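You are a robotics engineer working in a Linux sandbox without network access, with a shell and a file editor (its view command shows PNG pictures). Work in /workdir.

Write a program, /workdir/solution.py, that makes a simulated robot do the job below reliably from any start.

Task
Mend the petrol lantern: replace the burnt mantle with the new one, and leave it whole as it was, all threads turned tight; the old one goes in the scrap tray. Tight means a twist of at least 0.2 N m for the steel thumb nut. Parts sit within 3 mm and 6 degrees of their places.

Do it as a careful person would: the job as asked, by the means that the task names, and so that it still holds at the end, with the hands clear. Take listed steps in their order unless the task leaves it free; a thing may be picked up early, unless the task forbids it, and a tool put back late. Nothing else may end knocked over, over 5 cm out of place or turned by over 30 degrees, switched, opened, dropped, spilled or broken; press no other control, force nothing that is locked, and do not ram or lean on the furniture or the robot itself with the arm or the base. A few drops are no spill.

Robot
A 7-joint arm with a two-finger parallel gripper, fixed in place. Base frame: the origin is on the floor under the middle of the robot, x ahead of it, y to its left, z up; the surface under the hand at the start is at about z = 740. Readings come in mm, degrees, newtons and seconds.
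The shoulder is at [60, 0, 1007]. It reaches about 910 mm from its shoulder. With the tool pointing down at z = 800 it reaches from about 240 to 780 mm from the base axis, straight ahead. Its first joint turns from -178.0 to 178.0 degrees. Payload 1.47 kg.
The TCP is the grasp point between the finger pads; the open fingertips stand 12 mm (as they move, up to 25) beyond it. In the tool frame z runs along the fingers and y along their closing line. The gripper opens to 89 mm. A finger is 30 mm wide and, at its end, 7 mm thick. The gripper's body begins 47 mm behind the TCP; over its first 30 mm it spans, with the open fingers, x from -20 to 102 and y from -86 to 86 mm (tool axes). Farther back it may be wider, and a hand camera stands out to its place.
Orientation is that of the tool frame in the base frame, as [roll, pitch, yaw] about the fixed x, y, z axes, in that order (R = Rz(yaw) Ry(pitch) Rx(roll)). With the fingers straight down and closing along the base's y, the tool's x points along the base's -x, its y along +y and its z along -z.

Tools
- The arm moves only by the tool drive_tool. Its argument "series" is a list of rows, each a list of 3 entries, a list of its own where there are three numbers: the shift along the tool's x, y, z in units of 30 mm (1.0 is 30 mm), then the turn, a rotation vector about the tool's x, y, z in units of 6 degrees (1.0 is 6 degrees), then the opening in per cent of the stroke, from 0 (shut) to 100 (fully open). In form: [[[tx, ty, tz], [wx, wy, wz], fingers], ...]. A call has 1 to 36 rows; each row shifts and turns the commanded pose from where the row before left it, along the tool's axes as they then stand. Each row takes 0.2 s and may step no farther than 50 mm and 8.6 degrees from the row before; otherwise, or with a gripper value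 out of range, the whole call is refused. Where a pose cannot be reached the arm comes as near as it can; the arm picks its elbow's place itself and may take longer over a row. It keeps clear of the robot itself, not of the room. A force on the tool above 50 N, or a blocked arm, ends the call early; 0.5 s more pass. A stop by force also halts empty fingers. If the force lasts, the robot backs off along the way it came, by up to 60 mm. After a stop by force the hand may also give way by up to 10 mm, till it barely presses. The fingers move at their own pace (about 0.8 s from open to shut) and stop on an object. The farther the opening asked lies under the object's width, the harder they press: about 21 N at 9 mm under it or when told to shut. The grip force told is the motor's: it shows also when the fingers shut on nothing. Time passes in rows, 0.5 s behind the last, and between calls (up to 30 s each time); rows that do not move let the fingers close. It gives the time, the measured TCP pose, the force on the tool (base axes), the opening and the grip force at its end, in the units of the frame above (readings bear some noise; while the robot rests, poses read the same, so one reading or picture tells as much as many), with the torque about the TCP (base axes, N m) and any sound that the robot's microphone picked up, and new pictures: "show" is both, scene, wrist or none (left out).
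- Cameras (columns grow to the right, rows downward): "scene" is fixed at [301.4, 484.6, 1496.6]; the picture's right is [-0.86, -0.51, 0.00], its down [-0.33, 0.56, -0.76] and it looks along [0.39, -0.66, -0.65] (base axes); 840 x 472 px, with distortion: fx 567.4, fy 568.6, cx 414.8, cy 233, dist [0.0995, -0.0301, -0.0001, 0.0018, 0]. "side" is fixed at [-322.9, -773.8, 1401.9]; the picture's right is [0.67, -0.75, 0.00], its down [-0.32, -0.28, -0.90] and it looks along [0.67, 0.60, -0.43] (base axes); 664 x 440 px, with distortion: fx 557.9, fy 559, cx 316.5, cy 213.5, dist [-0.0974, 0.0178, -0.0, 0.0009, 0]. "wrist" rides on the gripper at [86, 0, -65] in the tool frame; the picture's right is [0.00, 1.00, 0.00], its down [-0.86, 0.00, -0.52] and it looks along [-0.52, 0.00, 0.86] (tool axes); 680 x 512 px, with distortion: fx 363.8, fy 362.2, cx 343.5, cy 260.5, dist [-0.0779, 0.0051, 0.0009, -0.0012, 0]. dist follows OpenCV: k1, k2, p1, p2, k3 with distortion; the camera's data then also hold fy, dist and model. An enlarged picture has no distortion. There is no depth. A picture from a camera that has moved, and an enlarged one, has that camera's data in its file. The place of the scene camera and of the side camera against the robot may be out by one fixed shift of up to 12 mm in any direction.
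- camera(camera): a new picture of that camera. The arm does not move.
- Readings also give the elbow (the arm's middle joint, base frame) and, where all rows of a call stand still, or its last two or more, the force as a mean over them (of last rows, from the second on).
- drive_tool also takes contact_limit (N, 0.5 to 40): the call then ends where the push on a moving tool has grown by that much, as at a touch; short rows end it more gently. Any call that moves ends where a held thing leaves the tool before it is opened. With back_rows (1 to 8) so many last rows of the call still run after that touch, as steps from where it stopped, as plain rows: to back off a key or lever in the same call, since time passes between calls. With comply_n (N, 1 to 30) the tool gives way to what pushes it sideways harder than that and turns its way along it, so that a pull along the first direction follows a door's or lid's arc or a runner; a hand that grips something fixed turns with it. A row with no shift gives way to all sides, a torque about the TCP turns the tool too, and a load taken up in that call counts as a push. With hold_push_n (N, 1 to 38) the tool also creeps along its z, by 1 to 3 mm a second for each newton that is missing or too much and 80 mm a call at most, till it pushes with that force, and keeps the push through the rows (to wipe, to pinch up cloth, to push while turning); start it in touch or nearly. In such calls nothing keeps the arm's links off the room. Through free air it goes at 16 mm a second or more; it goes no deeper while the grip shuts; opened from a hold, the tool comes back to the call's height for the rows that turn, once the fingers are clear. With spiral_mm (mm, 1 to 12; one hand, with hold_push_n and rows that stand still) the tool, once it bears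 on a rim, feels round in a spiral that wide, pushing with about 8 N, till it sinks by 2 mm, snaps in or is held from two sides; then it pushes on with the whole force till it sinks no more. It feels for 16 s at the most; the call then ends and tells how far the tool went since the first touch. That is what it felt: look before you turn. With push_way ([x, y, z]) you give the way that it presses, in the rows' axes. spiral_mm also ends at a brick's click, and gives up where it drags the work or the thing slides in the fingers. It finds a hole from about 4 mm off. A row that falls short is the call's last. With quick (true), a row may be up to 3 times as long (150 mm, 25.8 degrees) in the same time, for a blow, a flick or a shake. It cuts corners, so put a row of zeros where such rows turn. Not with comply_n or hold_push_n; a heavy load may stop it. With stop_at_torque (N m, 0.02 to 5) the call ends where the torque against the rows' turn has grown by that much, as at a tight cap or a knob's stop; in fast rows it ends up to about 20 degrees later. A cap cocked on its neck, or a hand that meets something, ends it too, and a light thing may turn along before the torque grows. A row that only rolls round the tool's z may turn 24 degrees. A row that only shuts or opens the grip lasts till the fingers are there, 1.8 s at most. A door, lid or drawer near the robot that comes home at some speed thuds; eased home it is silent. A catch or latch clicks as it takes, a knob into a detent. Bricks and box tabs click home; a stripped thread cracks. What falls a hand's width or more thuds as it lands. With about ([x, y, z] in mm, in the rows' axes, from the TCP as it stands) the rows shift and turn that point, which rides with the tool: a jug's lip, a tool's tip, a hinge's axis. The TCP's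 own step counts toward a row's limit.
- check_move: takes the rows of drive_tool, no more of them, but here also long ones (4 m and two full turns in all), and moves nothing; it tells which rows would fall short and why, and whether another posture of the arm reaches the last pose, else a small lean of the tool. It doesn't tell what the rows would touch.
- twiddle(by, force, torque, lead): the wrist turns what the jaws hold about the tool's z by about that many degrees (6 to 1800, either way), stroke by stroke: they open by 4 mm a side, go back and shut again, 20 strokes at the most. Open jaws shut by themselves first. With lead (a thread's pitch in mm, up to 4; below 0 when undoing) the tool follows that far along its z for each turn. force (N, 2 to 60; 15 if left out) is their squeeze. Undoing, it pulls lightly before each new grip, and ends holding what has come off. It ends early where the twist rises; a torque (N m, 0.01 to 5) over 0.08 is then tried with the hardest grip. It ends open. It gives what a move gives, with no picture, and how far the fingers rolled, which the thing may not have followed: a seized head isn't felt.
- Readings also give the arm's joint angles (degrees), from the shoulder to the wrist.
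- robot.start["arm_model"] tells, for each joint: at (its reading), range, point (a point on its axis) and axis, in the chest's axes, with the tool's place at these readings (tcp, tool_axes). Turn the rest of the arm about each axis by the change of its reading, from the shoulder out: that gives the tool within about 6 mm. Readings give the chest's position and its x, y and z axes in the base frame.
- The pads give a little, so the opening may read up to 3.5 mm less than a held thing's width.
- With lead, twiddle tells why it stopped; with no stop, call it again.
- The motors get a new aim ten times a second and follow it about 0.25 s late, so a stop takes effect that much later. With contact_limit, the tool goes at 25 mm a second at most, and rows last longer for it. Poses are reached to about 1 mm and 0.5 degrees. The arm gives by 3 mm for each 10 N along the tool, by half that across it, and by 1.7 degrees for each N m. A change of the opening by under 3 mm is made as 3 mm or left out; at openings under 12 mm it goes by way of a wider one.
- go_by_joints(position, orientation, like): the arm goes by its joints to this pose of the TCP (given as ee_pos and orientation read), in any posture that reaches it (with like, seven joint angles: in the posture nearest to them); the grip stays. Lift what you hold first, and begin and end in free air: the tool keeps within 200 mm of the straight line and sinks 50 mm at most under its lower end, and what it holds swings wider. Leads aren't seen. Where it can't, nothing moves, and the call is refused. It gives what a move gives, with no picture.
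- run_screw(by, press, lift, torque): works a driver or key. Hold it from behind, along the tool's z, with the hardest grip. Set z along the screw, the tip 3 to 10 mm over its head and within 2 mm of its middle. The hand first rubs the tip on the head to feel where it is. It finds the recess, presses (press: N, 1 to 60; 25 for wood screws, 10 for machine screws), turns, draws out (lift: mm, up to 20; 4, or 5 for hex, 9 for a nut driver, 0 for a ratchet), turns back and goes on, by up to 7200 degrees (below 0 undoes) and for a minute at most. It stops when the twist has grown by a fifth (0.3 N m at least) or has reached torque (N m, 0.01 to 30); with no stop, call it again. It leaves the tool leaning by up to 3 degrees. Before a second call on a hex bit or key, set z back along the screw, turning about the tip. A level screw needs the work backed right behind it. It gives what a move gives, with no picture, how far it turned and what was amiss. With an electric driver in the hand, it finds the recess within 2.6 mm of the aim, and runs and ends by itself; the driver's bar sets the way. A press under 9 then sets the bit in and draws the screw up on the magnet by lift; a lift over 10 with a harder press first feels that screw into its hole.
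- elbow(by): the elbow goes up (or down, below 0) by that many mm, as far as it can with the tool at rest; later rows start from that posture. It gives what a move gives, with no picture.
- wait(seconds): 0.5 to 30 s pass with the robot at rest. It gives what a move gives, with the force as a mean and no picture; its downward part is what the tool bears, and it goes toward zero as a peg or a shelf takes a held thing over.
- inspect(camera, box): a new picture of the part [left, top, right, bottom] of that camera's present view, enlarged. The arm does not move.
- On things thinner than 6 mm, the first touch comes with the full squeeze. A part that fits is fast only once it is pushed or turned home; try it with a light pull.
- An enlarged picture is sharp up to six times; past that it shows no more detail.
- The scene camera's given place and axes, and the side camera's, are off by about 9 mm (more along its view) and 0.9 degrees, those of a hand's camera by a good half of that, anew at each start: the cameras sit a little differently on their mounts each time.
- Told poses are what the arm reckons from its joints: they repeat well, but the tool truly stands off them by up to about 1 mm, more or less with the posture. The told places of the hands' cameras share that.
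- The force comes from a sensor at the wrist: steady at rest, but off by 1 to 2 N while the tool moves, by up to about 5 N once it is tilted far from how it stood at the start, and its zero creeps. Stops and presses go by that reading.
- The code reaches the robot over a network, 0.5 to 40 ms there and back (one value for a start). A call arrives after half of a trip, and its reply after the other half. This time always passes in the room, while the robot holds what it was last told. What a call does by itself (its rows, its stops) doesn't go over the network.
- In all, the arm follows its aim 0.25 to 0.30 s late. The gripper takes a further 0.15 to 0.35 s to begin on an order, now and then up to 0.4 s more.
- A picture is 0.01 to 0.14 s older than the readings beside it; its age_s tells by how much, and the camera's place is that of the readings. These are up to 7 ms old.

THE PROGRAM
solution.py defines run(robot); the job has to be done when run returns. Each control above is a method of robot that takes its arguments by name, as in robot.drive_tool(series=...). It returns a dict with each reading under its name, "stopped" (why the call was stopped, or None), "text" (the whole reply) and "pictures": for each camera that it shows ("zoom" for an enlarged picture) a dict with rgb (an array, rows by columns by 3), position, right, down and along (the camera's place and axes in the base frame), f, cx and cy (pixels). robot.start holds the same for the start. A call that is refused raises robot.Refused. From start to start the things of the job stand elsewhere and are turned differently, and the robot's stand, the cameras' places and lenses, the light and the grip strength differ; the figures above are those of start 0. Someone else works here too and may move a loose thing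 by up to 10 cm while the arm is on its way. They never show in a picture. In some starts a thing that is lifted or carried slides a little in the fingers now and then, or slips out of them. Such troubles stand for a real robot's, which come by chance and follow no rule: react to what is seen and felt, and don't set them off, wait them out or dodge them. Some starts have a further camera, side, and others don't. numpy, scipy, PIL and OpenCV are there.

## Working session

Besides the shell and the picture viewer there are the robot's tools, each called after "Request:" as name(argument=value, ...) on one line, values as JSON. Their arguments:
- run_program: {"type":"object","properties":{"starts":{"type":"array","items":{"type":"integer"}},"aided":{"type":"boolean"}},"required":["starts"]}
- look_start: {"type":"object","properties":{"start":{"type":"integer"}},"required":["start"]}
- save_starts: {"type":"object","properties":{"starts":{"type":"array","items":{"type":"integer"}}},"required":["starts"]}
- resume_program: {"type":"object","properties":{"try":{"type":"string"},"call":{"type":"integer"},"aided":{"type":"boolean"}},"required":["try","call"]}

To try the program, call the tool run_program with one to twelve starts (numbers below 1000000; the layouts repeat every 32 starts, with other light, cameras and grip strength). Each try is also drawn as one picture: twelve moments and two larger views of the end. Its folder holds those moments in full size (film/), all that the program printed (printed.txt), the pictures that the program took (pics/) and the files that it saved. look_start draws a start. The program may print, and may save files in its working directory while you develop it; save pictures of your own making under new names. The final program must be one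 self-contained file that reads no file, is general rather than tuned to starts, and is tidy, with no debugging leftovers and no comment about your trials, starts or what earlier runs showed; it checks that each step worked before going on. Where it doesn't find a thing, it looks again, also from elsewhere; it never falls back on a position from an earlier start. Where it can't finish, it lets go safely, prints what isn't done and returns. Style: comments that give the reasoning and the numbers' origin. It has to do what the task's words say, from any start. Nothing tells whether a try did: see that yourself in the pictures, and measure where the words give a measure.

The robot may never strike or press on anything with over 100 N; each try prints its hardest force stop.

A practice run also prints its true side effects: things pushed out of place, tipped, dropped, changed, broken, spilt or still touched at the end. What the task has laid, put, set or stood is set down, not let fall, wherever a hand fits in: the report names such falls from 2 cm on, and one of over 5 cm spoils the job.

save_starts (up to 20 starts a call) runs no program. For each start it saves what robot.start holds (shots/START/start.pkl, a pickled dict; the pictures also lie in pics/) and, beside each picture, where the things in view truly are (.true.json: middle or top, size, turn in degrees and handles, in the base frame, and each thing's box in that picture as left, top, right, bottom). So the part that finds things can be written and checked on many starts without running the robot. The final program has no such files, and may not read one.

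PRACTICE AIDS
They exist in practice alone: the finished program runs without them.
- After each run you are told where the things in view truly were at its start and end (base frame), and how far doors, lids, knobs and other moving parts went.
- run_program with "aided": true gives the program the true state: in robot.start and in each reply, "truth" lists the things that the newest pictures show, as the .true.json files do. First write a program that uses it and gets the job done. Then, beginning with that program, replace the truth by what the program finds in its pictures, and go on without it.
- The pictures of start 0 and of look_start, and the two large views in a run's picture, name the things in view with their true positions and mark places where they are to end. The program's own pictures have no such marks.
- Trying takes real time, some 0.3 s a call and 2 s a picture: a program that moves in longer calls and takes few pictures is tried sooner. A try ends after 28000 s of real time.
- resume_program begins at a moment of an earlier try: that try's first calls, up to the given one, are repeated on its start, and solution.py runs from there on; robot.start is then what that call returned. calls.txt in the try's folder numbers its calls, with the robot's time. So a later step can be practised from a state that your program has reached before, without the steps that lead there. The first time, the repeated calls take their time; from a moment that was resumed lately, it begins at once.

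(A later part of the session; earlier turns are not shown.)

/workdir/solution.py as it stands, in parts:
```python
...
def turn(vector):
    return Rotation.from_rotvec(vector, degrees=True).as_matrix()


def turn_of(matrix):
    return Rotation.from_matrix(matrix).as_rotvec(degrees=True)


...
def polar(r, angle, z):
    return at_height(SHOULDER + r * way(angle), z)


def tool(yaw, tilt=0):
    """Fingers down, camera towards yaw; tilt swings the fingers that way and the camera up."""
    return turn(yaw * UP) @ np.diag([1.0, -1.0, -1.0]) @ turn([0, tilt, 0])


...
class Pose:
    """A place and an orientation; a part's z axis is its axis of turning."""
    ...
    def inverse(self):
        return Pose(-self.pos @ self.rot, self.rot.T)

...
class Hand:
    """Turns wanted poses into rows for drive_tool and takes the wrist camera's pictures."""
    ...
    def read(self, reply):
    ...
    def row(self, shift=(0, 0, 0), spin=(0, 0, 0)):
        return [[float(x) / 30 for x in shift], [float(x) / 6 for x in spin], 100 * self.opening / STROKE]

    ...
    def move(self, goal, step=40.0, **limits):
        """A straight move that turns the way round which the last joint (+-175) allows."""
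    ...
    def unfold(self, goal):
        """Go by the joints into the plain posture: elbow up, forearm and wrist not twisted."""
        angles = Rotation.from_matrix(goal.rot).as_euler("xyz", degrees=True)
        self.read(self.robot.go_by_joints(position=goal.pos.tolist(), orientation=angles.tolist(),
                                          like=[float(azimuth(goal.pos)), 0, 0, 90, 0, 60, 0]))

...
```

Request:
run_program(starts=[0,3,5,7], aided=true)

```text
start 0: the program ran to its end; ended at 888 s after 622 calls; force stops 0; side effects: none; picture: runs/017_start0/film.png
truly, at the start (base frame, mm): red petrol lantern middle [616.0, -164.0, 843.0], turned -99.0 degrees; new mantle middle [424.0, -348.0, 763.0], turned -147.0 degrees; glass globe middle [616.0, -164.0, 886.0], turned -99.0 degrees; lantern hood middle [616.0, -164.0, 953.0], turned -99.0 degrees; steel thumb nut middle [624.0, -111.0, 941.0], turned -99.0 degrees; steel thumb nut middle [608.0, -216.0, 941.0], turned -99.0 degrees; burnt mantle middle [616.0, -164.0, 882.0], turned -99.0 degrees; lamp scrap top [560.0, 40.0, 744.0], turned -90.0 degrees
truly, at the end (base frame, mm): red petrol lantern middle [615.0, -163.0, 843.0], turned -99.0 degrees; new mantle middle [616.0, -164.0, 882.0], turned -163.0 degrees; glass globe middle [616.0, -162.0, 886.0], turned -139.0 degrees; lantern hood middle [615.0, -163.0, 953.0], turned -99.0 degrees; steel thumb nut middle [624.0, -111.0, 941.0], turned -118.0 degrees; steel thumb nut middle [607.0, -215.0, 941.0], turned -15.0 degrees; burnt mantle middle [560.0, 36.0, 767.0], turned 36.0 degrees; lamp scrap top [560.0, 40.0, 744.0], turned -90.0 degrees; lantern leaflet middle [892.0, -39.0, 873.0], turned -105.0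 degrees; scrap tray middle [560.0, 40.0, 754.0], turned -90.0 degrees; mantle block middle [520.0, -360.0, 756.0], turned -90.0 degrees
A nut is tightened with 0.22 N m.
A nut is tightened with 0.22 N m.
The lantern is mended.

start 3: the program ran to its end; ended at 992 s after 650 calls; force stops 0; side effects: none; picture: runs/017_start3/film.png
truly, at the start (base frame, mm): red petrol lantern middle [505.0, -3.0, 843.0], turned -55.0 degrees; new mantle middle [425.0, -176.0, 763.0], turned 68.0 degrees; glass globe middle [505.0, -3.0, 886.0], turned -55.0 degrees; lantern hood middle [505.0, -3.0, 953.0], turned -55.0 degrees; steel thumb nut middle [475.0, 41.0, 941.0], turned -55.0 degrees; steel thumb nut middle [536.0, -46.0, 941.0], turned -55.0 degrees; burnt mantle middle [505.0, -3.0, 882.0], turned -55.0 degrees; lamp scrap top [560.0, 240.0, 744.0], turned -90.0 degrees
truly, at the end (base frame, mm): red petrol lantern middle [505.0, -3.0, 843.0], turned -55.0 degrees; new mantle middle [506.0, -3.0, 882.0], turned 71.0 degrees; glass globe middle [507.0, -2.0, 886.0], turned -100.0 degrees; lantern hood middle [506.0, -3.0, 953.0], turned -55.0 degrees; steel thumb nut middle [475.0, 41.0, 941.0], turned -7.0 degrees; steel thumb nut middle [536.0, -46.0, 941.0], turned -134.0 degrees; burnt mantle middle [561.0, 235.0, 767.0], turned -25.0 degrees; lamp scrap top [560.0, 240.0, 744.0], turned -90.0 degrees; mantle block middle [520.0, -160.0, 756.0], turned -90.0 degrees; scrap tray middle [560.0, 240.0, 754.0], turned -90.0 degrees
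A nut is tightened with 0.29 N m.
A nut is tightened with 0.32 N m.
The lantern is mended.

start 5: the program ran to its end; ended at 856 s after 576 calls; force stops 0; side effects: none; picture: runs/017_start5/film.png
truly, at the start (base frame, mm): red petrol lantern middle [666.0, -173.0, 843.0], turned -93.0 degrees; new mantle middle [510.0, -287.0, 763.0], turned 160.0 degrees; glass globe middle [666.0, -173.0, 886.0], turned -93.0 degrees; lantern hood middle [666.0, -173.0, 953.0], turned -93.0 degrees; steel thumb nut middle [668.0, -121.0, 941.0], turned -93.0 degrees; steel thumb nut middle [663.0, -226.0, 941.0], turned -93.0 degrees; burnt mantle middle [666.0, -173.0, 882.0], turned -93.0 degrees; lamp scrap top [572.0, 53.0, 744.0], turned 110.0 degrees; mantle block middle [520.0, -210.0, 756.0], turned -90.0 degrees
truly, at the end (base frame, mm): red petrol lantern middle [670.0, -164.0, 843.0], turned -90.0 degrees; new mantle middle [670.0, -164.0, 882.0], turned 164.0 degrees; glass globe middle [669.0, -165.0, 886.0], turned -113.0 degrees; lantern hood middle [670.0, -165.0, 953.0], turned -90.0 degrees; steel thumb nut middle [670.0, -111.0, 941.0], turned -160.0 degrees; steel thumb nut middle [670.0, -217.0, 941.0], turned -74.0 degrees; burnt mantle middle [574.0, 50.0, 767.0], turned -47.0 degrees; lamp scrap top [572.0, 53.0, 744.0], turned 110.0 degrees; mantle block middle [520.0, -210.0, 756.0], turned -90.0 degrees; scrap tray middle [572.0, 53.0, 754.0], turned 110.0 degrees
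A nut is tightened with 0.30 N m.
A nut is tightened with 0.13 N m.
The lantern is mended.

start 7: the program ran to its end; ended at 833 s after 573 calls; force stops 0; side effects: none; picture: runs/017_start7/film.png
truly, at the start (base frame, mm): red petrol lantern middle [406.0, -475.0, 843.0], turned -86.0 degrees; new mantle middle [216.0, -543.0, 763.0], turned -141.0 degrees; glass globe middle [406.0, -475.0, 886.0], turned -86.0 degrees; lantern hood middle [406.0, -475.0, 953.0], turned -86.0 degrees; steel thumb nut middle [402.0, -422.0, 941.0], turned -86.0 degrees; steel thumb nut middle [410.0, -527.0, 941.0], turned -86.0 degrees; burnt mantle middle [406.0, -475.0, 882.0], turned -86.0 degrees; lamp scrap top [601.0, -332.0, 744.0], turned -135.0 degrees
truly, at the end (base frame, mm): red petrol lantern middle [405.0, -474.0, 843.0], turned -87.0 degrees; new mantle middle [406.0, -475.0, 882.0], turned -132.0 degrees; glass globe middle [405.0, -474.0, 886.0], turned -84.0 degrees; lantern hood middle [405.0, -474.0, 953.0], turned -87.0 degrees; steel thumb nut middle [402.0, -421.0, 941.0], turned -61.0 degrees; steel thumb nut middle [408.0, -527.0, 941.0], turned -87.0 degrees; burnt mantle middle [599.0, -335.0, 767.0], turned 18.0 degrees; lamp scrap top [601.0, -332.0, 744.0], turned -135.0 degrees; mantle block middle [290.0, -587.0, 756.0], turned -135.0 degrees; scrap tray middle [601.0, -332.0, 754.0], turned -135.0 degrees
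A nut is tightened with 0.27 N m.
A nut is tightened with 0.30 N m.
The lantern is mended.
```

```bash
cd /workdir && tail -135 runs/017_start5/trace.txt | grep -v "roll<tighten" | cut -c1-230 | tail -62; grep "roll<tighten" runs/017_start5/trace.txt | awk '{for(i=1;i<=NF;i++) if($i=="M") printf "%s ",$(i+1)}'; echo; grep "roll<tighten" runs/017_start5/trace.txt | tail -50 | awk 'NR%5==1' | cut -c1-200
```

```text
 716.4 shift<stroke 2  667.7 -121.4 973.6 / 179.9 0.4 109.4 F -1.2 0.2 2.1 M 0.0 w 24.0 q7 -144   
 720.0 roll<stroke 13 [0.12] 667.8 -121.4 972.7 / -179.8 0.4 175.8 F -0.6 -0.3 0.0 M -0.03 w 24.0 q7 142    | nut (668, -121, 946) y71 t0
 721.1 grip<stroke 1  667.8 -121.4 972.8 / -179.9 0.4 175.8 F -0.4 0.0 0.1 M -0.01 w 32.4 q7 142   
 724.3 roll<stroke 13  668.0 -121.4 972.3 / 179.8 -0.1 107.9 F -0.2 0.2 -0.1 M -0.02 w 32.4 q7 -142   
 725.6 grip<close_on 1  667.8 -121.5 972.8 / 179.8 -0.1 107.8 F -0.7 0.2 0.4 M 0.0 w 24.8 q7 -142    | globe (666, -173, 886) y-114 t0
 726.6 shift<stroke 2  667.8 -121.5 972.8 / 179.8 -0.1 107.8 F -0.2 0.0 2.3 M 0.01 w 24.8 q7 -142   
 729.7 roll<stroke 13 [0.12] 667.5 -121.4 972.0 / -179.8 0.4 175.2 F -0.3 0.4 -0.1 M 0.01 w 24.8 q7 142    | nut (668, -121, 945) y138 t0
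 730.9 grip<stroke 1  667.5 -121.5 972.0 / -179.8 0.4 175.2 F -0.2 0.1 -0.1 M -0.01 w 31.6 q7 142   
 734.0 roll<stroke 13  668.0 -120.7 971.0 / 179.8 -0.1 108.2 F 0.1 -0.4 0.0 M -0.01 w 31.6 q7 -143   
 735.0 move<settle 2  668.4 -121.4 972.9 / 179.8 0.0 107.9 F -0.4 0.0 0.1 M 0.0 w 31.6 q7 -142   
 735.9 move<settle 2  667.8 -121.5 971.5 / -179.7 0.2 107.9 F -0.2 0.0 -0.2 M 0.0 w 31.6 q7 -142   
 736.9 move<settle 2  667.7 -121.5 972.4 / 179.8 0.0 108.4 F 0.0 0.2 -0.2 M 0.0 w 31.6 q7 -143   
 737.8 move<settle 2  667.6 -120.2 971.5 / 179.8 0.0 108.4 F -0.2 0.1 0.0 M 0.0 w 31.6 q7 -143   
 739.1 grip<close_on 1  667.5 -120.2 971.6 / -179.7 0.2 108.4 F -0.8 0.1 0.2 M -0.01 w 24.8 q7 -143   
 742.4 roll<stroke 13 [0.12] 667.8 -119.6 970.7 / 179.9 -0.3 175.1 F -2.7 0.2 0.2 M 0.01 w 24.8 q7 143    | lantern (666, -172, 843) y-93 t0 | new mantle (666, -172, 882) y162 t0 | globe (666, -171, 886) y-114 t0 | hood (666, -172
 743.8 grip<stroke 1  667.8 -121.1 972.0 / -179.9 -0.1 175.6 F -0.1 0.2 0.1 M -0.01 w 31.9 q7 142   
 746.9 roll<stroke 13  668.1 -120.2 971.5 / -179.9 -0.1 108.0 F 0.2 -0.2 -0.4 M 0.0 w 31.9 q7 -142    | new mantle (666, -173, 882) y162 t0 | globe (666, -172, 886) y-114 t0 | nut (663, -225, 941) y-79 t0
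 747.9 move<settle 2  667.3 -121.3 970.4 / -180.0 0.0 107.7 F -0.4 0.2 -0.1 M -0.01 w 31.9 q7 -142   
 748.8 move<settle 2  668.9 -121.6 971.8 / -179.9 0.0 107.7 F -0.4 0.1 0.1 M -0.01 w 31.9 q7 -142   
 749.7 move<settle 2  667.5 -120.6 971.4 / -180.0 0.0 108.2 F -0.3 0.0 0.0 M -0.01 w 31.9 q7 -143   
 750.7 move<settle 2  668.0 -121.2 970.6 / -179.9 0.0 108.2 F -0.2 -0.2 -0.1 M -0.01 w 31.9 q7 -143   
 752.1 grip<close_on 1  668.8 -120.6 970.5 / 179.9 0.0 108.2 F 2.1 0.8 -0.1 M 0.0 w 24.8 q7 -143    | lantern (665, -172, 843) y-93 t0 | new mantle (666, -172, 882) y162 t0 | globe (666, -171, 886) y-114 t0 | hood (665, -172, 953)
 755.2 roll<stroke 13 [0.12] 668.6 -119.4 969.8 / 179.9 0.1 175.2 F 2.0 3.5 0.1 M 0.01 w 24.8 q7 142    | new mantle (665, -172, 882) y162 t0 | globe (665, -171, 886) y-114 t0 | hood (665, -171, 953) y-92 t0 | nut (667, -119, 944)
 757.2 grip<stroke 1  668.6 -119.3 969.8 / 179.9 0.2 175.1 F -0.1 -0.1 -0.1 M -0.01 w 31.6 q7 143   
 760.3 roll<stroke 13  667.9 -121.2 970.6 / 179.9 -0.2 108.0 F -0.5 0.0 -0.5 M -0.01 w 31.6 q7 -142    | globe (666, -172, 886) y-114 t0 | nut (662, -224, 941) y-78 t0
 761.5 grip<close_on 1  668.0 -121.6 970.7 / 179.8 0.1 107.9 F -0.5 0.6 -0.2 M 0.01 w 24.0 q7 -142   
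 764.8 roll<stroke 13 [0.12] 668.7 -117.5 970.3 / 179.9 0.1 175.3 F 0.6 5.1 0.2 M 0.01 w 24.0 q7 143    | lantern (664, -169, 843) y-92 t0 | new mantle (665, -170, 882) y163 t0 | globe (665, -170, 886) y-113 t0 | hood (664, -169, 
 766.6 grip<stroke 1  668.7 -117.9 970.2 / 179.9 0.1 175.1 F -0.2 0.3 -0.1 M -0.01 w 32.4 q7 143    | nut (666, -116, 943) y-20 t0 | nut (662, -222, 941) y-77 t0
 769.8 roll<stroke 13  667.8 -121.8 970.7 / 179.9 -0.1 108.1 F -0.2 0.2 -0.4 M -0.01 w 32.4 q7 -143    | new mantle (665, -169, 882) y162 t0 | globe (665, -170, 886) y-114 t0 | nut (666, -116, 943) y17 t0
 770.7 move<settle 2  667.2 -120.9 969.7 / 180.0 0.0 108.1 F -0.3 0.0 0.2 M -0.01 w 32.4 q7 -143   
 771.7 move<settle 2  668.6 -121.1 970.0 / 180.0 -0.1 108.1 F -0.3 0.2 0.3 M -0.01 w 32.4 q7 -142   
 772.6 move<settle 2  667.8 -122.0 968.9 / 179.8 0.4 108.1 F -0.3 0.2 -0.1 M -0.01 w 32.4 q7 -143   
 773.6 move<settle 2  668.2 -120.2 969.3 / 180.0 0.0 108.1 F -0.2 0.2 0.0 M -0.01 w 32.4 q7 -142   
 774.9 grip<close_on 1  667.8 -120.4 969.3 / -179.9 -0.1 108.1 F -2.0 0.0 0.2 M -0.02 w 24.8 q7 -142    | hood (664, -168, 953) y-92 t0 | nut (667, -116, 943) y17 t0
 779.3 roll<stroke 13 [0.12] 669.4 -115.5 970.0 / 179.5 -0.2 175.9 F 1.7 5.5 1.1 M -0.01 w 24.8 q7 142    | lantern (663, -166, 844) y-92 t1 | new mantle (664, -167, 883) y162 t1 | globe (664, -168, 887) y-114 t1 | hood (663, -167
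 781.6 grip<stroke 1  669.8 -113.4 968.7 / 179.7 -0.3 175.9 F -0.4 -0.1 0.1 M -0.02 w 31.9 q7 143    | lantern (664, -165, 843) y-92 t0 | new mantle (664, -165, 882) y163 t0 | globe (665, -166, 886) y-113 t0 | hood (664, -165, 953
 784.7 roll<stroke 13  667.5 -120.2 969.5 / -179.8 0.0 108.6 F -0.5 0.3 -0.4 M -0.01 w 31.9 q7 -143    | lantern (665, -165, 843) y-93 t0 | new mantle (665, -165, 882) y162 t0 | globe (665, -166, 886) y-115 t0 | hood (664, -164, 9
 785.7 move<settle 2  668.2 -120.8 968.6 / -179.8 0.1 108.3 F -0.3 0.2 0.1 M -0.01 w 31.9 q7 -143   
 786.6 move<settle 2  667.9 -121.4 968.4 / 179.7 -0.1 108.8 F -0.4 0.0 -0.1 M 0.0 w 31.9 q7 -143   
 787.8 grip<close_on 1  669.1 -120.3 968.7 / 179.5 -0.1 108.8 F 2.6 0.7 0.1 M -0.02 w 24.8 q7 -143    | lantern (664, -164, 843) y-92 t0 | hood (664, -164, 953) y-92 t0 | nut (667, -111, 942) y169 t0 | nut (662, -217, 941) y-78 t0
 792.5 roll<stroke 13 [0.12] 670.2 -116.0 972.6 / 179.0 0.3 175.6 F 1.9 7.5 5.8 M -0.05 w 25.2 q7 143    | lantern (663, -163, 846) y-91 t3 | new mantle (662, -165, 885) y163 t3 | globe (662, -166, 889) y-114 t3 | hood (660, -167,
 795.3 grip<stroke 1  671.0 -110.8 970.2 / 179.0 0.3 175.6 F -0.1 4.2 -0.8 M -0.04 w 31.2 q7 143    | lantern (663, -159, 844) y-90 t1 | new mantle (663, -160, 883) y164 t1 | globe (664, -161, 887) y-112 t1 | hood (663, -160, 954)
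 798.4 roll<stroke 13  668.7 -121.7 968.8 / 179.8 -0.3 108.6 F 1.9 0.2 -0.3 M -0.05 w 32.4 q7 -143    | lantern (668, -161, 843) y-91 t0 | new mantle (668, -161, 882) y164 t0 | globe (668, -162, 886) y-113 t0 | hood (669, -161, 95
 799.4 move<settle 2  667.9 -120.8 968.4 / 179.8 0.4 108.5 F 3.0 1.2 0.7 M -0.04 w 32.9 q7 -143    | nut (669, -108, 942) y33 t0
 800.3 move<settle 2  668.0 -121.0 968.2 / 179.7 -0.1 108.5 F 2.5 1.1 1.0 M -0.04 w 32.4 q7 -143   
 801.5 grip<close_on 1  668.6 -118.1 968.9 / -180.0 -0.4 108.7 F 3.9 2.9 1.6 M -0.05 w 24.0 q7 -143    | lantern (666, -159, 843) y-88 t0 | new mantle (667, -159, 882) y166 t0 | globe (666, -160, 886) y-111 t0 | hood (667, -159, 9
 802.8 roll<stroke 13 [0.12] 667.5 -121.3 969.4 / 179.6 0.2 61.3 F 0.2 -3.8 -0.4 M -0.03 w 24.0 q7 -98 STOP 4: the torque grew by the amount asked; the c   | lantern (672, -164, 843) y-92 t0 | new mantle (672, -164, 882) y162 t0 |
 803.9 grip<screw_on 1  668.6 -117.8 969.1 / -179.9 0.0 61.3 F -0.1 0.2 0.0 M -0.01 w 32.4 q7 -97    | nut (673, -111, 942) y-12 t0
 803.9 PIC 46
 803.9 FIT 46 NUT 0.21 [ 667.93 -121.17  941.47] yaw 0.0 lean 0.0 nut_height<screw_on
 804.8 grip<tighten 1  668.7 -117.7 969.1 / -179.9 0.0 61.3 F -0.2 0.2 0.1 M -0.02 w 32.4 q7 -97   
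 806.5 move<settle 2  668.6 -119.0 968.7 / -180.0 -0.1 54.2 F -0.5 3.5 2.6 M 0.01 w 31.9 q7 -91   
 807.4 move<settle 2  669.0 -119.3 968.5 / 179.7 -0.2 54.2 F -0.5 6.4 4.8 M 0.04 w 31.6 q7 -91    | globe (672, -165, 886) y-115 t0 | nut (674, -111, 942) y-12 t0
 808.4 move<settle 2  668.9 -120.1 969.0 / 179.9 -0.1 54.3 F 1.6 7.1 5.6 M 0.08 w 31.9 q7 -91    | globe (671, -165, 886) y-115 t0 | hood (672, -165, 953) y-92 t0
 809.3 move<settle 2  668.1 -120.8 969.0 / 179.7 0.0 53.8 F 3.6 7.2 7.4 M 0.11 w 32.4 q7 -91    | lantern (671, -165, 844) y-92 t1 | new mantle (671, -165, 883) y163 t1 | globe (671, -166, 887) y-115 t1 | hood (671, -166, 954) y-9
 810.5 grip<close_on 1  667.8 -120.5 969.0 / 179.9 -0.2 53.5 F 1.7 7.7 7.3 M 0.06 w 24.8 q7 -90    | lantern (672, -164, 843) y-93 t0 | new mantle (673, -164, 882) y162 t0 | globe (672, -165, 886) y-115 t0 | hood (673, -164, 953) 
 850.8 grip<screw_on 1  670.8 -115.8 970.9 / -179.4 0.4 -70.7 F 1.9 1.5 -1.1 M 0.0 w 32.9 q7 31    | lantern (672, -166, 843) y-92 t0 | new mantle (672, -166, 882) y162 t0 | globe (671, -166, 886) y-115 t0 | hood (672, -166, 953) 
 852.1 shift<screw_on 4  665.5 -126.3 1003.2 / 179.5 0.0 -71.9 F -0.3 0.5 -0.1 M -0.01 w 32.4 q7 33    | lantern (670, -164, 843) y-90 t0 | new mantle (670, -164, 882) y164 t0 | globe (669, -165, 886) y-113 t0 | hood (670, -165, 9
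 853.1 move<rise 2  665.3 -126.2 1040.4 / 179.6 0.0 -71.8 F -0.6 0.4 0.1 M -0.01 w 32.4 q7 35   
 856.0 move<travel 12  665.6 -173.7 1100.2 / -179.9 -31.0 -16.1 F -0.3 0.2 0.0 M -0.01 w 32.4 q7 -35   
 856.0 PIC 47
 856.0 FIT 47 LANTERN 0.37 [ 669.66 -165.88  739.96] yaw 89.7 lean 0.0 sight_lantern<check
-0.02 0.05 0.1 0.09 0.13 0.16 0.18 0.25 0.25 0.3 -0.01 0.08 0.08 0.1 0.1 0.12 0.1 0.13 0.24 0.08 0.1 0.1 0.11 0.11 0.12 0.12 0.13 0.13 0.14 0.13 0.14 0.14 0.13 0.15 0.14 0.14 0.15 0.15 0.16 0.16 0.16 0.16 0.16 0.16 0.15 0.15 0.15 0.15 0.13 0.14 0.13 0.14 0.13 0.12 0.12 0.11 0.12 0.1 0.1 0.09 0.09 
 811.2 roll<tighten 1  667.5 -120.5 969.2 / 179.9 -0.3 51.3 F 0.4 8.9 7.4 M 0.08 w 24.8 q7 -88    | hood (673, -165, 953) y-93 t0 | nut (675, -111, 942) y-15 t0
 815.0 roll<tighten 1  666.6 -119.2 969.3 / -179.5 -0.1 38.9 F -3.4 10.4 9.8 M 0.1 w 24.8 q7 -76    | globe (672, -165, 886) y-116 t0 | nut (676, -111, 942) y-27 t0
 818.7 roll<tighten 1  668.1 -118.9 969.4 / -179.5 -0.3 26.4 F 0.7 10.3 8.3 M 0.1 w 24.8 q7 -64    | globe (674, -167, 886) y-117 t0 | nut (679, -113, 942) y-40 t0 | nut (670, -219, 941) y-79 t0
 822.7 roll<tighten 1  667.8 -118.4 969.9 / -179.4 -0.3 14.1 F 1.3 10.6 9.3 M 0.13 w 24.8 q7 -52    | lantern (675, -166, 844) y-95 t1 | new mantle (675, -167, 883) y159 t1 | globe (674, -168, 887) y-
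 826.6 roll<tighten 1  668.1 -117.9 970.5 / -179.1 -0.4 1.9 F 1.8 11.5 11.1 M 0.14 w 24.8 q7 -40    | lantern (675, -168, 844) y-96 t1 | new mantle (675, -169, 883) y159 t1 | nut (680, -117, 944) y-65
 830.3 roll<tighten 1  668.9 -117.2 971.4 / -179.4 -0.6 -10.8 F 1.5 12.1 12.3 M 0.15 w 24.8 q7 -28    | new mantle (676, -170, 884) y158 t2 | globe (674, -171, 888) y-119 t2 | hood (675, -172, 955) y-
 834.2 roll<tighten 1  669.0 -117.9 972.5 / -179.1 -0.3 -23.4 F 2.2 12.7 13.7 M 0.16 w 24.8 q7 -16    | new mantle (675, -172, 885) y158 t2 | globe (674, -173, 889) y-119 t2 | hood (674, -175, 956) y-
 837.9 roll<tighten 1  669.4 -118.1 972.6 / -179.0 -0.4 -35.9 F 3.5 12.6 13.8 M 0.15 w 24.4 q7 -4    | lantern (675, -172, 846) y-96 t3 | new mantle (674, -174, 885) y158 t3 | hood (673, -178, 956) y-
 841.6 roll<tighten 1  668.6 -118.4 973.4 / -179.1 -0.2 -48.3 F 4.3 11.7 13.8 M 0.14 w 24.4 q7 8    | lantern (674, -173, 847) y-96 t4 | new mantle (673, -175, 886) y159 t4 | globe (672, -176, 890) y-
 845.5 roll<tighten 1  668.8 -118.8 973.6 / -179.0 0.0 -61.0 F 3.5 12.1 14.2 M 0.12 w 24.4 q7 21    | lantern (672, -174, 847) y-95 t4 | new mantle (672, -177, 886) y160 t4 | globe (670, -178, 890) y-
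```

```bash
cd /workdir && head -c 600 runs/017_start5/calls.txt; cat src/[a-e]_*.py > solution.py; cat >> solution.py <<'EOF'
np.set_printoptions(suppress=True, precision=1, linewidth=200)
def run(robot):
    h=Hand(robot)
    g=Pose(polar(600,-20,1060),tool(-20)); h.unfold(g); h.move(g)
    cmd=[Pose(h.pose.pos,h.pose.rot)]; out=[]
    def do(tag,rows,**k):
        r=robot.drive_tool(series=rows,**k); h.read(r)
        for s,w,_ in rows: cmd[0]=cmd[0]@Pose(np.array(s)*30,turn(np.array(w)*6))
        d=cmd[0].inverse()@h.pose
        out.append(f"{tag} {d.pos@cmd[0].rot.T@g.rot} {turn_of(d.rot)} t{r['t']:.1f}")
    for i in range(2): do('zero',[h.row()])
    for i in range(6): do('x+.3',[h.row((.3,0,0)),h.row()])
    for i in range(6): do('y+.3',[h.row((0,.3,0)),h.row()])
    for i in range(4): do('y+-.3',[h.row((0,.3*(-1)**(i+1),0)),h.row()])
    for i in range(6): do('y+-5',[h.row((0,5*(-1)**i,0)),h.row()])
    for i in range(6): do('z+-5',[h.row((0,0,5*(-1)**i)),h.row()])
    for i in range(6): do('z1.2x8',[h.row((0,0,1.2*(-1)**(i//3)))]*8+[h.row()],contact_limit=5)
    for i in range(6): do('roll',[h.row(spin=(0,0,24*(-1)**i))]*5)
    for i in range(4): do('roll2.5',[h.row(spin=(0,0,2.5))])
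    for i in range(4): do('rollT',[h.row(spin=(0,0,24*(-1)**i))]*5,stop_at_torque=.3)
    print('\n'.join(out))
EOF
cat > dev/strokes.py <<'EOF'
import sys,re
for run in sys.argv[1:]:
    L=open(f'/workdir/runs/{run}/trace.txt').read().split('\n'); out=[]
    def p(l):
        m=re.search(r' (-?[\d.]+) (-?[\d.]+) (-?[\d.]+) / .* F (\S+) (\S+) (\S+) M (\S+)',l); return [float(x) for x in m.groups()]
    prev=None; closed=False
    for l in L:
        if ' / ' not in l: continue
        if 'grip<close_on' in l: closed=True
        elif 'grip<' in l: closed=False
        if 'roll<stroke' in l and closed:
            a,b=p(prev),p(l); out.append(f"{'T' if '[0.' in l else 'u'}({b[0]-a[0]:.1f},{b[1]-a[1]:.1f}|{b[3]:.0f},{b[4]:.0f},{b[5]:.0f})")
        prev=l
    print(run,' '.join(out))
EOF
python3 dev/strokes.py 017_start5 017_start0
```

```text
1 3.6 s go_by_joints
2 3.6 s camera
3 5.5 s drive_tool
4 5.6 s camera
5 7.5 s drive_tool
6 7.5 s camera
7 9.4 s drive_tool
8 9.5 s camera
9 11.2 s drive_tool
10 11.3 s camera
11 14.7 s drive_tool
12 14.8 s inspect
13 23.9 s drive_tool
14 23.9 s inspect
15 27.9 s drive_tool
16 27.9 s inspect
17 30.3 s drive_tool
18 30.3 s inspect
19 33.9 s drive_tool
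20 33.9 s inspect
21 45.2 s drive_tool
22 45.2 s inspect
23 47.1 s drive_tool
24 49.5 s drive_tool
25 50.6 s drive_tool
26 50.6 s inspect
27 51.8 s drive_tool
28 54.1 s drive_tool
29 55.1 s drive_tool
30 56.0 s drive_tool
31 57.0 s drive_tool
32 57017_start5 u(-0.1,-0.1|-1,-0,3) u(-0.3,0.0|-0,0,2) u(-0.5,0.3|0,1,2) u(-0.1,-0.1|-2,-0,2) u(0.3,-1.7|3,-3,0) u(-0.1,-0.1|3,-1,2) u(0.0,-0.5|-1,0,0) u(0.1,0.2|0,-1,2) u(-0.2,0.3|-0,-0,4) u(0.2,0.1|-0,0,2) u(0.2,-0.1|-3,-1,3) u(0.2,0.8|1,1,3) u(0.2,0.5|-1,0,1) u(-0.3,0.3|0,-0,-0) u(0.0,0.4|2,1,0) u(0.1,-0.1|-0,-0,-0) T(0.3,-0.3|0,-0,2) T(-0.1,-0.2|-0,0,-0) T(-0.1,-0.1|-0,-0,0) T(0.1,-0.3|-1,-0,0) T(-0.3,-0.1|-1,-0,-2) T(0.2,0.1|-1,0,-2) T(0.3,-0.2|-1,0,-2) T(0.3,-0.3|0,-1,0) T(0.1,0.0|-1,-0,0) T(-0.3,0.1|-0,0,-0) T(0.3,0.6|-3,0,0) T(-0.2,1.2|2,4,0) T(0.7,4.1|1,5,0) T(1.6,4.9|2,6,1) T(1.1,4.3|2,8,6) T(-1.1,-3.2|0,-4,-0)
017_start0 u(-0.3,-0.6|-1,-0,2) u(-0.2,0.1|-1,-0,2) u(0.3,0.0|-1,-0,2) u(0.2,-0.7|1,-2,-0) u(0.1,0.6|-1,-0,2) u(0.2,-0.1|0,-0,2) u(-0.3,0.2|-1,-1,2) u(-0.1,0.1|0,-1,0) u(-0.2,0.0|-1,0,2) u(0.0,0.3|-1,0,2) u(0.2,0.3|0,0,-0) u(-0.3,0.4|-2,2,2) u(0.1,0.3|-2,2,1) u(-0.2,0.2|-1,0,3) u(0.0,-0.2|-1,0,2) u(0.4,0.1|-0,-0,2) T(-0.3,-0.4|-2,-1,1) T(0.3,-0.1|0,-0,1) T(0.3,-0.1|0,0,1) T(0.2,0.1|-0,0,1) T(0.1,0.2|-1,-0,1) T(-0.1,-0.2|-0,-0,-1) T(-1.0,-0.9|-3,-2,1) T(0.1,1.0|-1,2,1) T(-0.2,-0.4|0,1,1) T(0.8,-0.5|3,-2,1) T(-0.5,-0.7|1,1,3) T(-0.1,-0.2|0,-0,-1) T(0.1,0.5|-4,1,1) T(-0.4,0.1|-0,1,1) T(0.4,0.1|-2,2,1) T(-0.3,0.1|0,0,1)
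```

Request:
run_program(starts=[5], aided=true)

```text
start 5: the program ran to its end; ended at 65 s after 52 calls; force stops 0; side effects: none; picture: runs/018_start5/film.png
truly, at the start (base frame, mm): red petrol lantern middle [666.0, -173.0, 843.0], turned -93.0 degrees; new mantle middle [510.0, -287.0, 763.0], turned 160.0 degrees; glass globe middle [666.0, -173.0, 886.0], turned -93.0 degrees; lantern hood middle [666.0, -173.0, 953.0], turned -93.0 degrees; steel thumb nut middle [668.0, -121.0, 941.0], turned -93.0 degrees; steel thumb nut middle [663.0, -226.0, 941.0], turned -93.0 degrees; burnt mantle middle [666.0, -173.0, 882.0], turned -93.0 degrees; lamp scrap top [572.0, 53.0, 744.0], turned 110.0 degrees; mantle block middle [520.0, -210.0, 756.0], turned -90.0 degrees
truly, at the end (base frame, mm): red petrol lantern middle [666.0, -173.0, 843.0], turned -93.0 degrees; new mantle middle [510.0, -287.0, 763.0], turned 160.0 degrees; glass globe middle [666.0, -173.0, 886.0], turned -93.0 degrees; lantern hood middle [666.0, -173.0, 953.0], turned -93.0 degrees; steel thumb nut middle [668.0, -121.0, 941.0], turned -93.0 degrees; steel thumb nut middle [663.0, -226.0, 941.0], turned -93.0 degrees; burnt mantle middle [666.0, -173.0, 882.0], turned -93.0 degrees; lamp scrap top [572.0, 53.0, 744.0], turned 110.0 degrees; mantle block middle [520.0, -210.0, 756.0], turned -90.0 degrees; scrap tray middle [572.0, 53.0, 754.0], turned 110.0 degrees
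zero [0. 0. 0.] [0. 0. 0.] t4.9
zero [0. 0. 0.] [0. 0. 0.] t5.6
x+.3 [-0.2 -0.   0. ] [0. 0. 0.] t6.5
x+.3 [-0.6  0.   0. ] [0. 0. 0.] t7.5
x+.3 [-0.9  0.   0. ] [0. 0. 0.] t8.4
x+.3 [-0.4  0.6 -0.1] [0. 0. 0.] t9.4
x+.3 [-0.7  0.5 -0.1] [0. 0. 0.] t10.3
x+.3 [-1.   0.5 -0.1] [0. 0. 0.] t11.3
y+.3 [-1.   0.2 -0.1] [0. 0. 0.] t12.2
y+.3 [-1.  -0.1 -0.1] [0. 0. 0.] t13.2
y+.3 [-0.   0.2 -1. ] [0. 0. 0.] t14.2
y+.3 [-0.2 -0.2 -1. ] [0. 0. 0.] t15.1
y+.3 [-0.7  0.4 -0.5] [0. 0. 0.] t16.0
y+.3 [-0.6  0.  -0.6] [0. 0. 0.] t17.0
y+-.3 [-0.6  0.3 -0.6] [0. 0. 0.] t17.9
y+-.3 [-0.6  0.  -0.6] [0. 0. 0.] t18.9
y+-.3 [-0.6  0.3 -0.6] [0. 0. 0.] t19.8
y+-.3 [-0.6  0.  -0.6] [0. 0. 0.] t20.8
y+-5 [-0.   0.3 -0.6] [0. 0. 0.] t21.7
y+-5 [ 0.1 -0.  -0.4] [0. 0. 0.] t22.7
y+-5 [-0.4  0.  -0.4] [0. 0. 0.] t23.6
y+-5 [-0.1  0.2 -0.4] [0. 0. 0.] t24.6
y+-5 [-0.4 -0.1 -0.2] [0. 0. 0.] t25.5
y+-5 [-0.2  0.4 -0.6] [0. 0. 0.] t26.5
z+-5 [-0.   0.4 -0.2] [0. 0. 0.] t27.4
z+-5 [-0.4  0.5 -0.6] [-0.   0.1  0. ] t28.4
z+-5 [-0.4  0.4 -1. ] [0. 0. 0.] t29.3
z+-5 [-0.6  0.4 -0.8] [0. 0. 0.] t30.3
z+-5 [-0.3  0.3 -1. ] [0. 0. 0.] t31.2
z+-5 [-0.2  0.5  0.2] [0. 0. 0.] t32.2
z1.2x8 [-0.   0.5 -1. ] [0. 0. 0.] t34.5
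z1.2x8 [ 0.   0.3 -1. ] [0. 0. 0.] t36.9
z1.2x8 [-0.2  0.3 -0.5] [0. 0. 0.] t39.2
z1.2x8 [-0.4  0.1 -0.4] [0. 0. 0.] t41.5
z1.2x8 [-0.8 -0.  -0.5] [0. 0. 0.] t43.9
z1.2x8 [-0.7  0.1 -0.6] [0. 0. 0.] t46.3
roll [-0.7 -0.2 -1.3] [ 0.1 -0.2  0.6] t47.9
roll [-0.5  0.5 -0.6] [-0.2  0.1 -0.1] t49.5
roll [-0.  -0.1 -1.2] [-0.1 -0.   0.7] t51.0
roll [-0.1  0.  -1.5] [-0.2  0.1  0. ] t52.6
roll [-0.3 -0.1 -0.3] [0.1 0.1 0.4] t54.3
roll [-0.9  0.4 -0. ] [-0.1  0.1  0. ] t55.8
roll2.5 [-0.2 -0.2 -0.6] [-0.1  0.2  0.3] t56.5
roll2.5 [-0.1  0.  -0.4] [-0.1  0.1  0.3] t57.3
roll2.5 [-0.1  0.  -0.4] [-0.1  0.1  0.1] t58.1
roll2.5 [-0.1  0.  -0.3] [-0.1  0.1  0.1] t58.8
rollT [-0.3 -0.2 -0.6] [0.1 0.  0.3] t60.5
rollT [-0.4  0.5 -0.6] [-0.  -0.  -0.1] t62.1
rollT [ 0.  -0.  -0.2] [ 0.  -0.1  0.5] t63.6
rollT [ 0.1 -0.6 -0.2] [-0.   0.1  0.1] t65.2
```

```bash
cd /workdir && cat > dev/tq.py <<'EOF'
import sys,re
for run in sys.argv[1:]:
    L=open(f'/workdir/runs/{run}/trace.txt').read().split('\n'); out=[]
    for l in L:
        if ' / ' in l and ('tighten' in l or 'STOP' in l and 'torque' in l):
            m=re.search(r' M (\S+) w (\S+) q7 (\S+)',l); y=re.findall(r'nut \([^)]*\) (y\S+)',l)
            out.append(('\n' if 'STOP' in l else '')+f"{round(float(m[1])*100)}"+('['+','.join(y)+']' if y else '')+('G' if 'grip' in l else ''))
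    print(run,' '.join(out))
EOF
python3 dev/tq.py 017_start0 017_start3 017_start7; grep -h -i "twiddle" dev/e*.py | cut -c1-200; for d in runs/00[3-9]_start0 runs/01[0-3]_start0; do grep -i -h -A1 "twiddle\|rolled" $d/printed.txt | cut -c1-330 | head -6; done
```

```text
017_start0 
-1[y-12] 2G 2 1 10 17 24 20 20 18 14 13[y-13] 8 4 2 2 8 15 24 22 16 15 15 14 2 10 7 3 5 14[y-14] 20 24 19 19 14 15 13 11 8 6 4 11 19 24 21 19[y-15] 15 14 13 10 7 5 0 
2[y-112] 3G 3 20[y-114] 18 16 13 14 11 6 6 2 11 16 22[y-115] 22[y-116] 21 20[y-117] 17 15 11 12 6 0 1 9 15 22 21 19 14 14 13 10 9 4 1 8 14[y-118] 22 24 20 17 14 13 10 11 6 3 6 14 21 25
017_start3 
-6[y-114] 0G 0 7[y-115] 8[y-117] 10[y-119] 11[y-121] 17[y-122] 16[y-124] 19[y-126] 22[y-127] 22[y-129] 24[y-131] 23 21 19 18[y-132] 18 14 12 10 3 12 18 27 25 24[y-133] 22 18 17 17 8 10 8 6 12 22 29[y-134] 
-2[y17] 0G 0 3[y15] 4[y13] 6[y10] 8[y8] 9[y6] 9[y4] 11[y3] 15[y1] 19[y-1] 21[y-2] 22[y-4] 21[y-6] 32[y-7]
017_start7 
-4[y-58] -1G -1 3[y-61] 3[y-63] 6[y-66] 4[y-68] 10[y-70] 16[y-73] 19[y-75] 18[y-78] 23[y-80] 23 20 18 17[y-81] 10 10 6 3 14 20 24[y-82] 24[y-83] 24 22 19[y-84] 20 17 13 12 5 4 12 19 27 26[y-85] 23 24 18 18 15 13 8 6 6 14 23[y-86] 27 25 22 21 18 
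-1[y-40] -2G -1 6[y-42] 3[y-44] 8[y-47] 13[y-49] 9 2 8 13[y-51] 11[y-52] 18[y-54] 20[y-56] 25[y-57] 22[y-59] 29[y-61]
    r=a.take(robot.twiddle(by=-720,lead=-1.0,force=20),'twiddle')
    r=a.take(robot.twiddle(by=-1080,lead=-1.0,force=20),'twiddle')
        r=a.take(robot.twiddle(**k),'tw '+str(list(k.values()))); print(r['stopped']); st(robot,names=N)
## twiddle t: 61.9 | ee_pos: [607.6, -218.3, 963.2] | orientation: [179.6, -0.1, 10.9] | force: [-0.1, 0.0, 0.1] | mean force: [-0.15, -0.02, -0.09] | moment: [0.0, -0.01, 0.0] | gripper_width: 0.0 | gripper_force: 17.2 | joint angles: [-24.7, 23.4, 3.8, 86.9, -1.9, 69.6, -31.4] | fingers rolled: -148.0 | strokes: 3 | stopped: t
dict_keys(['stopped', 'text', 't', 'ee_pos', 'orientation', 'force', 'mean force', 'moment', 'gripper_width', 'gripper_force', 'joint angles', 'elbow', 'chest position', 'chest axes', 'fingers rolled', 'strokes', 'truth', 'pictures'])
[{'name': 'red petrol lantern', 'centre': [558.0, -276.0, 843.0], 'size': [144.0, 144.0, 206.0], 'yaw': 0.0, 'tilt': 0, 'foot_top_z': [740.0, 946.0]}, {'name': 'new mantle', 'centre': [424.0, -348.0, 763.0], 'size': [26.0, 26.0, 46.0], 'yaw': -147.0, 'tilt': 0, 'foot_top_z': [740.0, 786.0]}, {'name': 'glass globe', 'centre': [55
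## twiddle t: 105.6 | ee_pos: [607.8, -217.0, 970.1] | orientation: [179.3, 0.2, 141.3] | force: [-0.3, 0.1, -0.2] | mean force: [-0.2, 0.15, -0.22] | moment: [-0.01, -0.05, 0.01] | gripper_width: 38.0 | gripper_force: 0.1 | joint angles: [-34.2, 23.7, 15.6, 86.3, -5.9, 70.6, -159.2] | fingers rolled: -960.0 | strokes: 6
   T  [('lantern', [616.0, -164.0, 843.0], -99.0, 0), ('rn hood', [616.0, -164.0, 953.0], -99.0, 0), ('umb nut', [624.0, -112.0, 941.0], -99.0, 0), ('umb nut', [608.0, -217.0, 944.0], 49.0, 0)]
tw 40 0.3                    t558.5 p[608.5, -216.3, 861.4] o[179.9, 0.4, 124.3] F[-0.2, 0.2, 0.6] M[-0.03, -0.02, 0.02] w0.0 g17.2 q7 175.2 {'fingers rolled': 0.0, 'strokes': 0} the jaws are shut, and hold nothing
['fingers rolled: 0.0', 'strokes: 0', 'stopped: the jaws are shut, and hold nothing']
   T  [('red pntern', [485.0, -253.0, 803.0], -122.0, 95), ('steelb nut', [457.0, -191.0, 749.0], -82.0, 0), ('steelb nut', [509.0, -267.0, 751.0], 37.0, 53)]
tw 60 0.35                   t560.7 p[608.5, -216.3, 861.4] o[179.9, 0.4, 124.3] F[0.5, 0.1, 0.6] M[-0.01, 0.08, 0.02] w0.0 g17.2 q7 175.2 {'fingers rolled': 0.0, 'strokes': 0} the jaws are shut, and hold nothing
['fingers rolled: 0.0', 'strokes: 0', 'stopped: the jaws are shut, and hold nothing']
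   T  [('red pntern', [485.0, -253.0, 803.0], -122.0, 95), ('steelb nut', [457.0, -191.0, 749.0], -82.0, 0), ('steelb nut', [509.0, -267.0, 751.0], 37.0, 53)]
tw [-60, 50, -1]             t65.9 p[625.0, -107.3, 971.4] o[179.9, -0.4, 64.3] F[2.9, -1.2, 0.1] M[0.04, -0.05, -0.02] w24.4 g20.8 q7 -72.3 {'fingers rolled': -48.0, 'strokes': 3} the arm has no room for the strokes
the arm has no room for the strokes
--
tw [120, 30, 0.3, 1]         t74.4 p[624.4, -109.8, 971.6] o[-179.8, 0.3, -55.9] F[-0.3, 0.1, 0.1] M[-0.01, -0.05, 0.01] w36.8 g0.1 q7 43.8 {'fingers rolled': 120.0, 'strokes': 2} 
None
--
```

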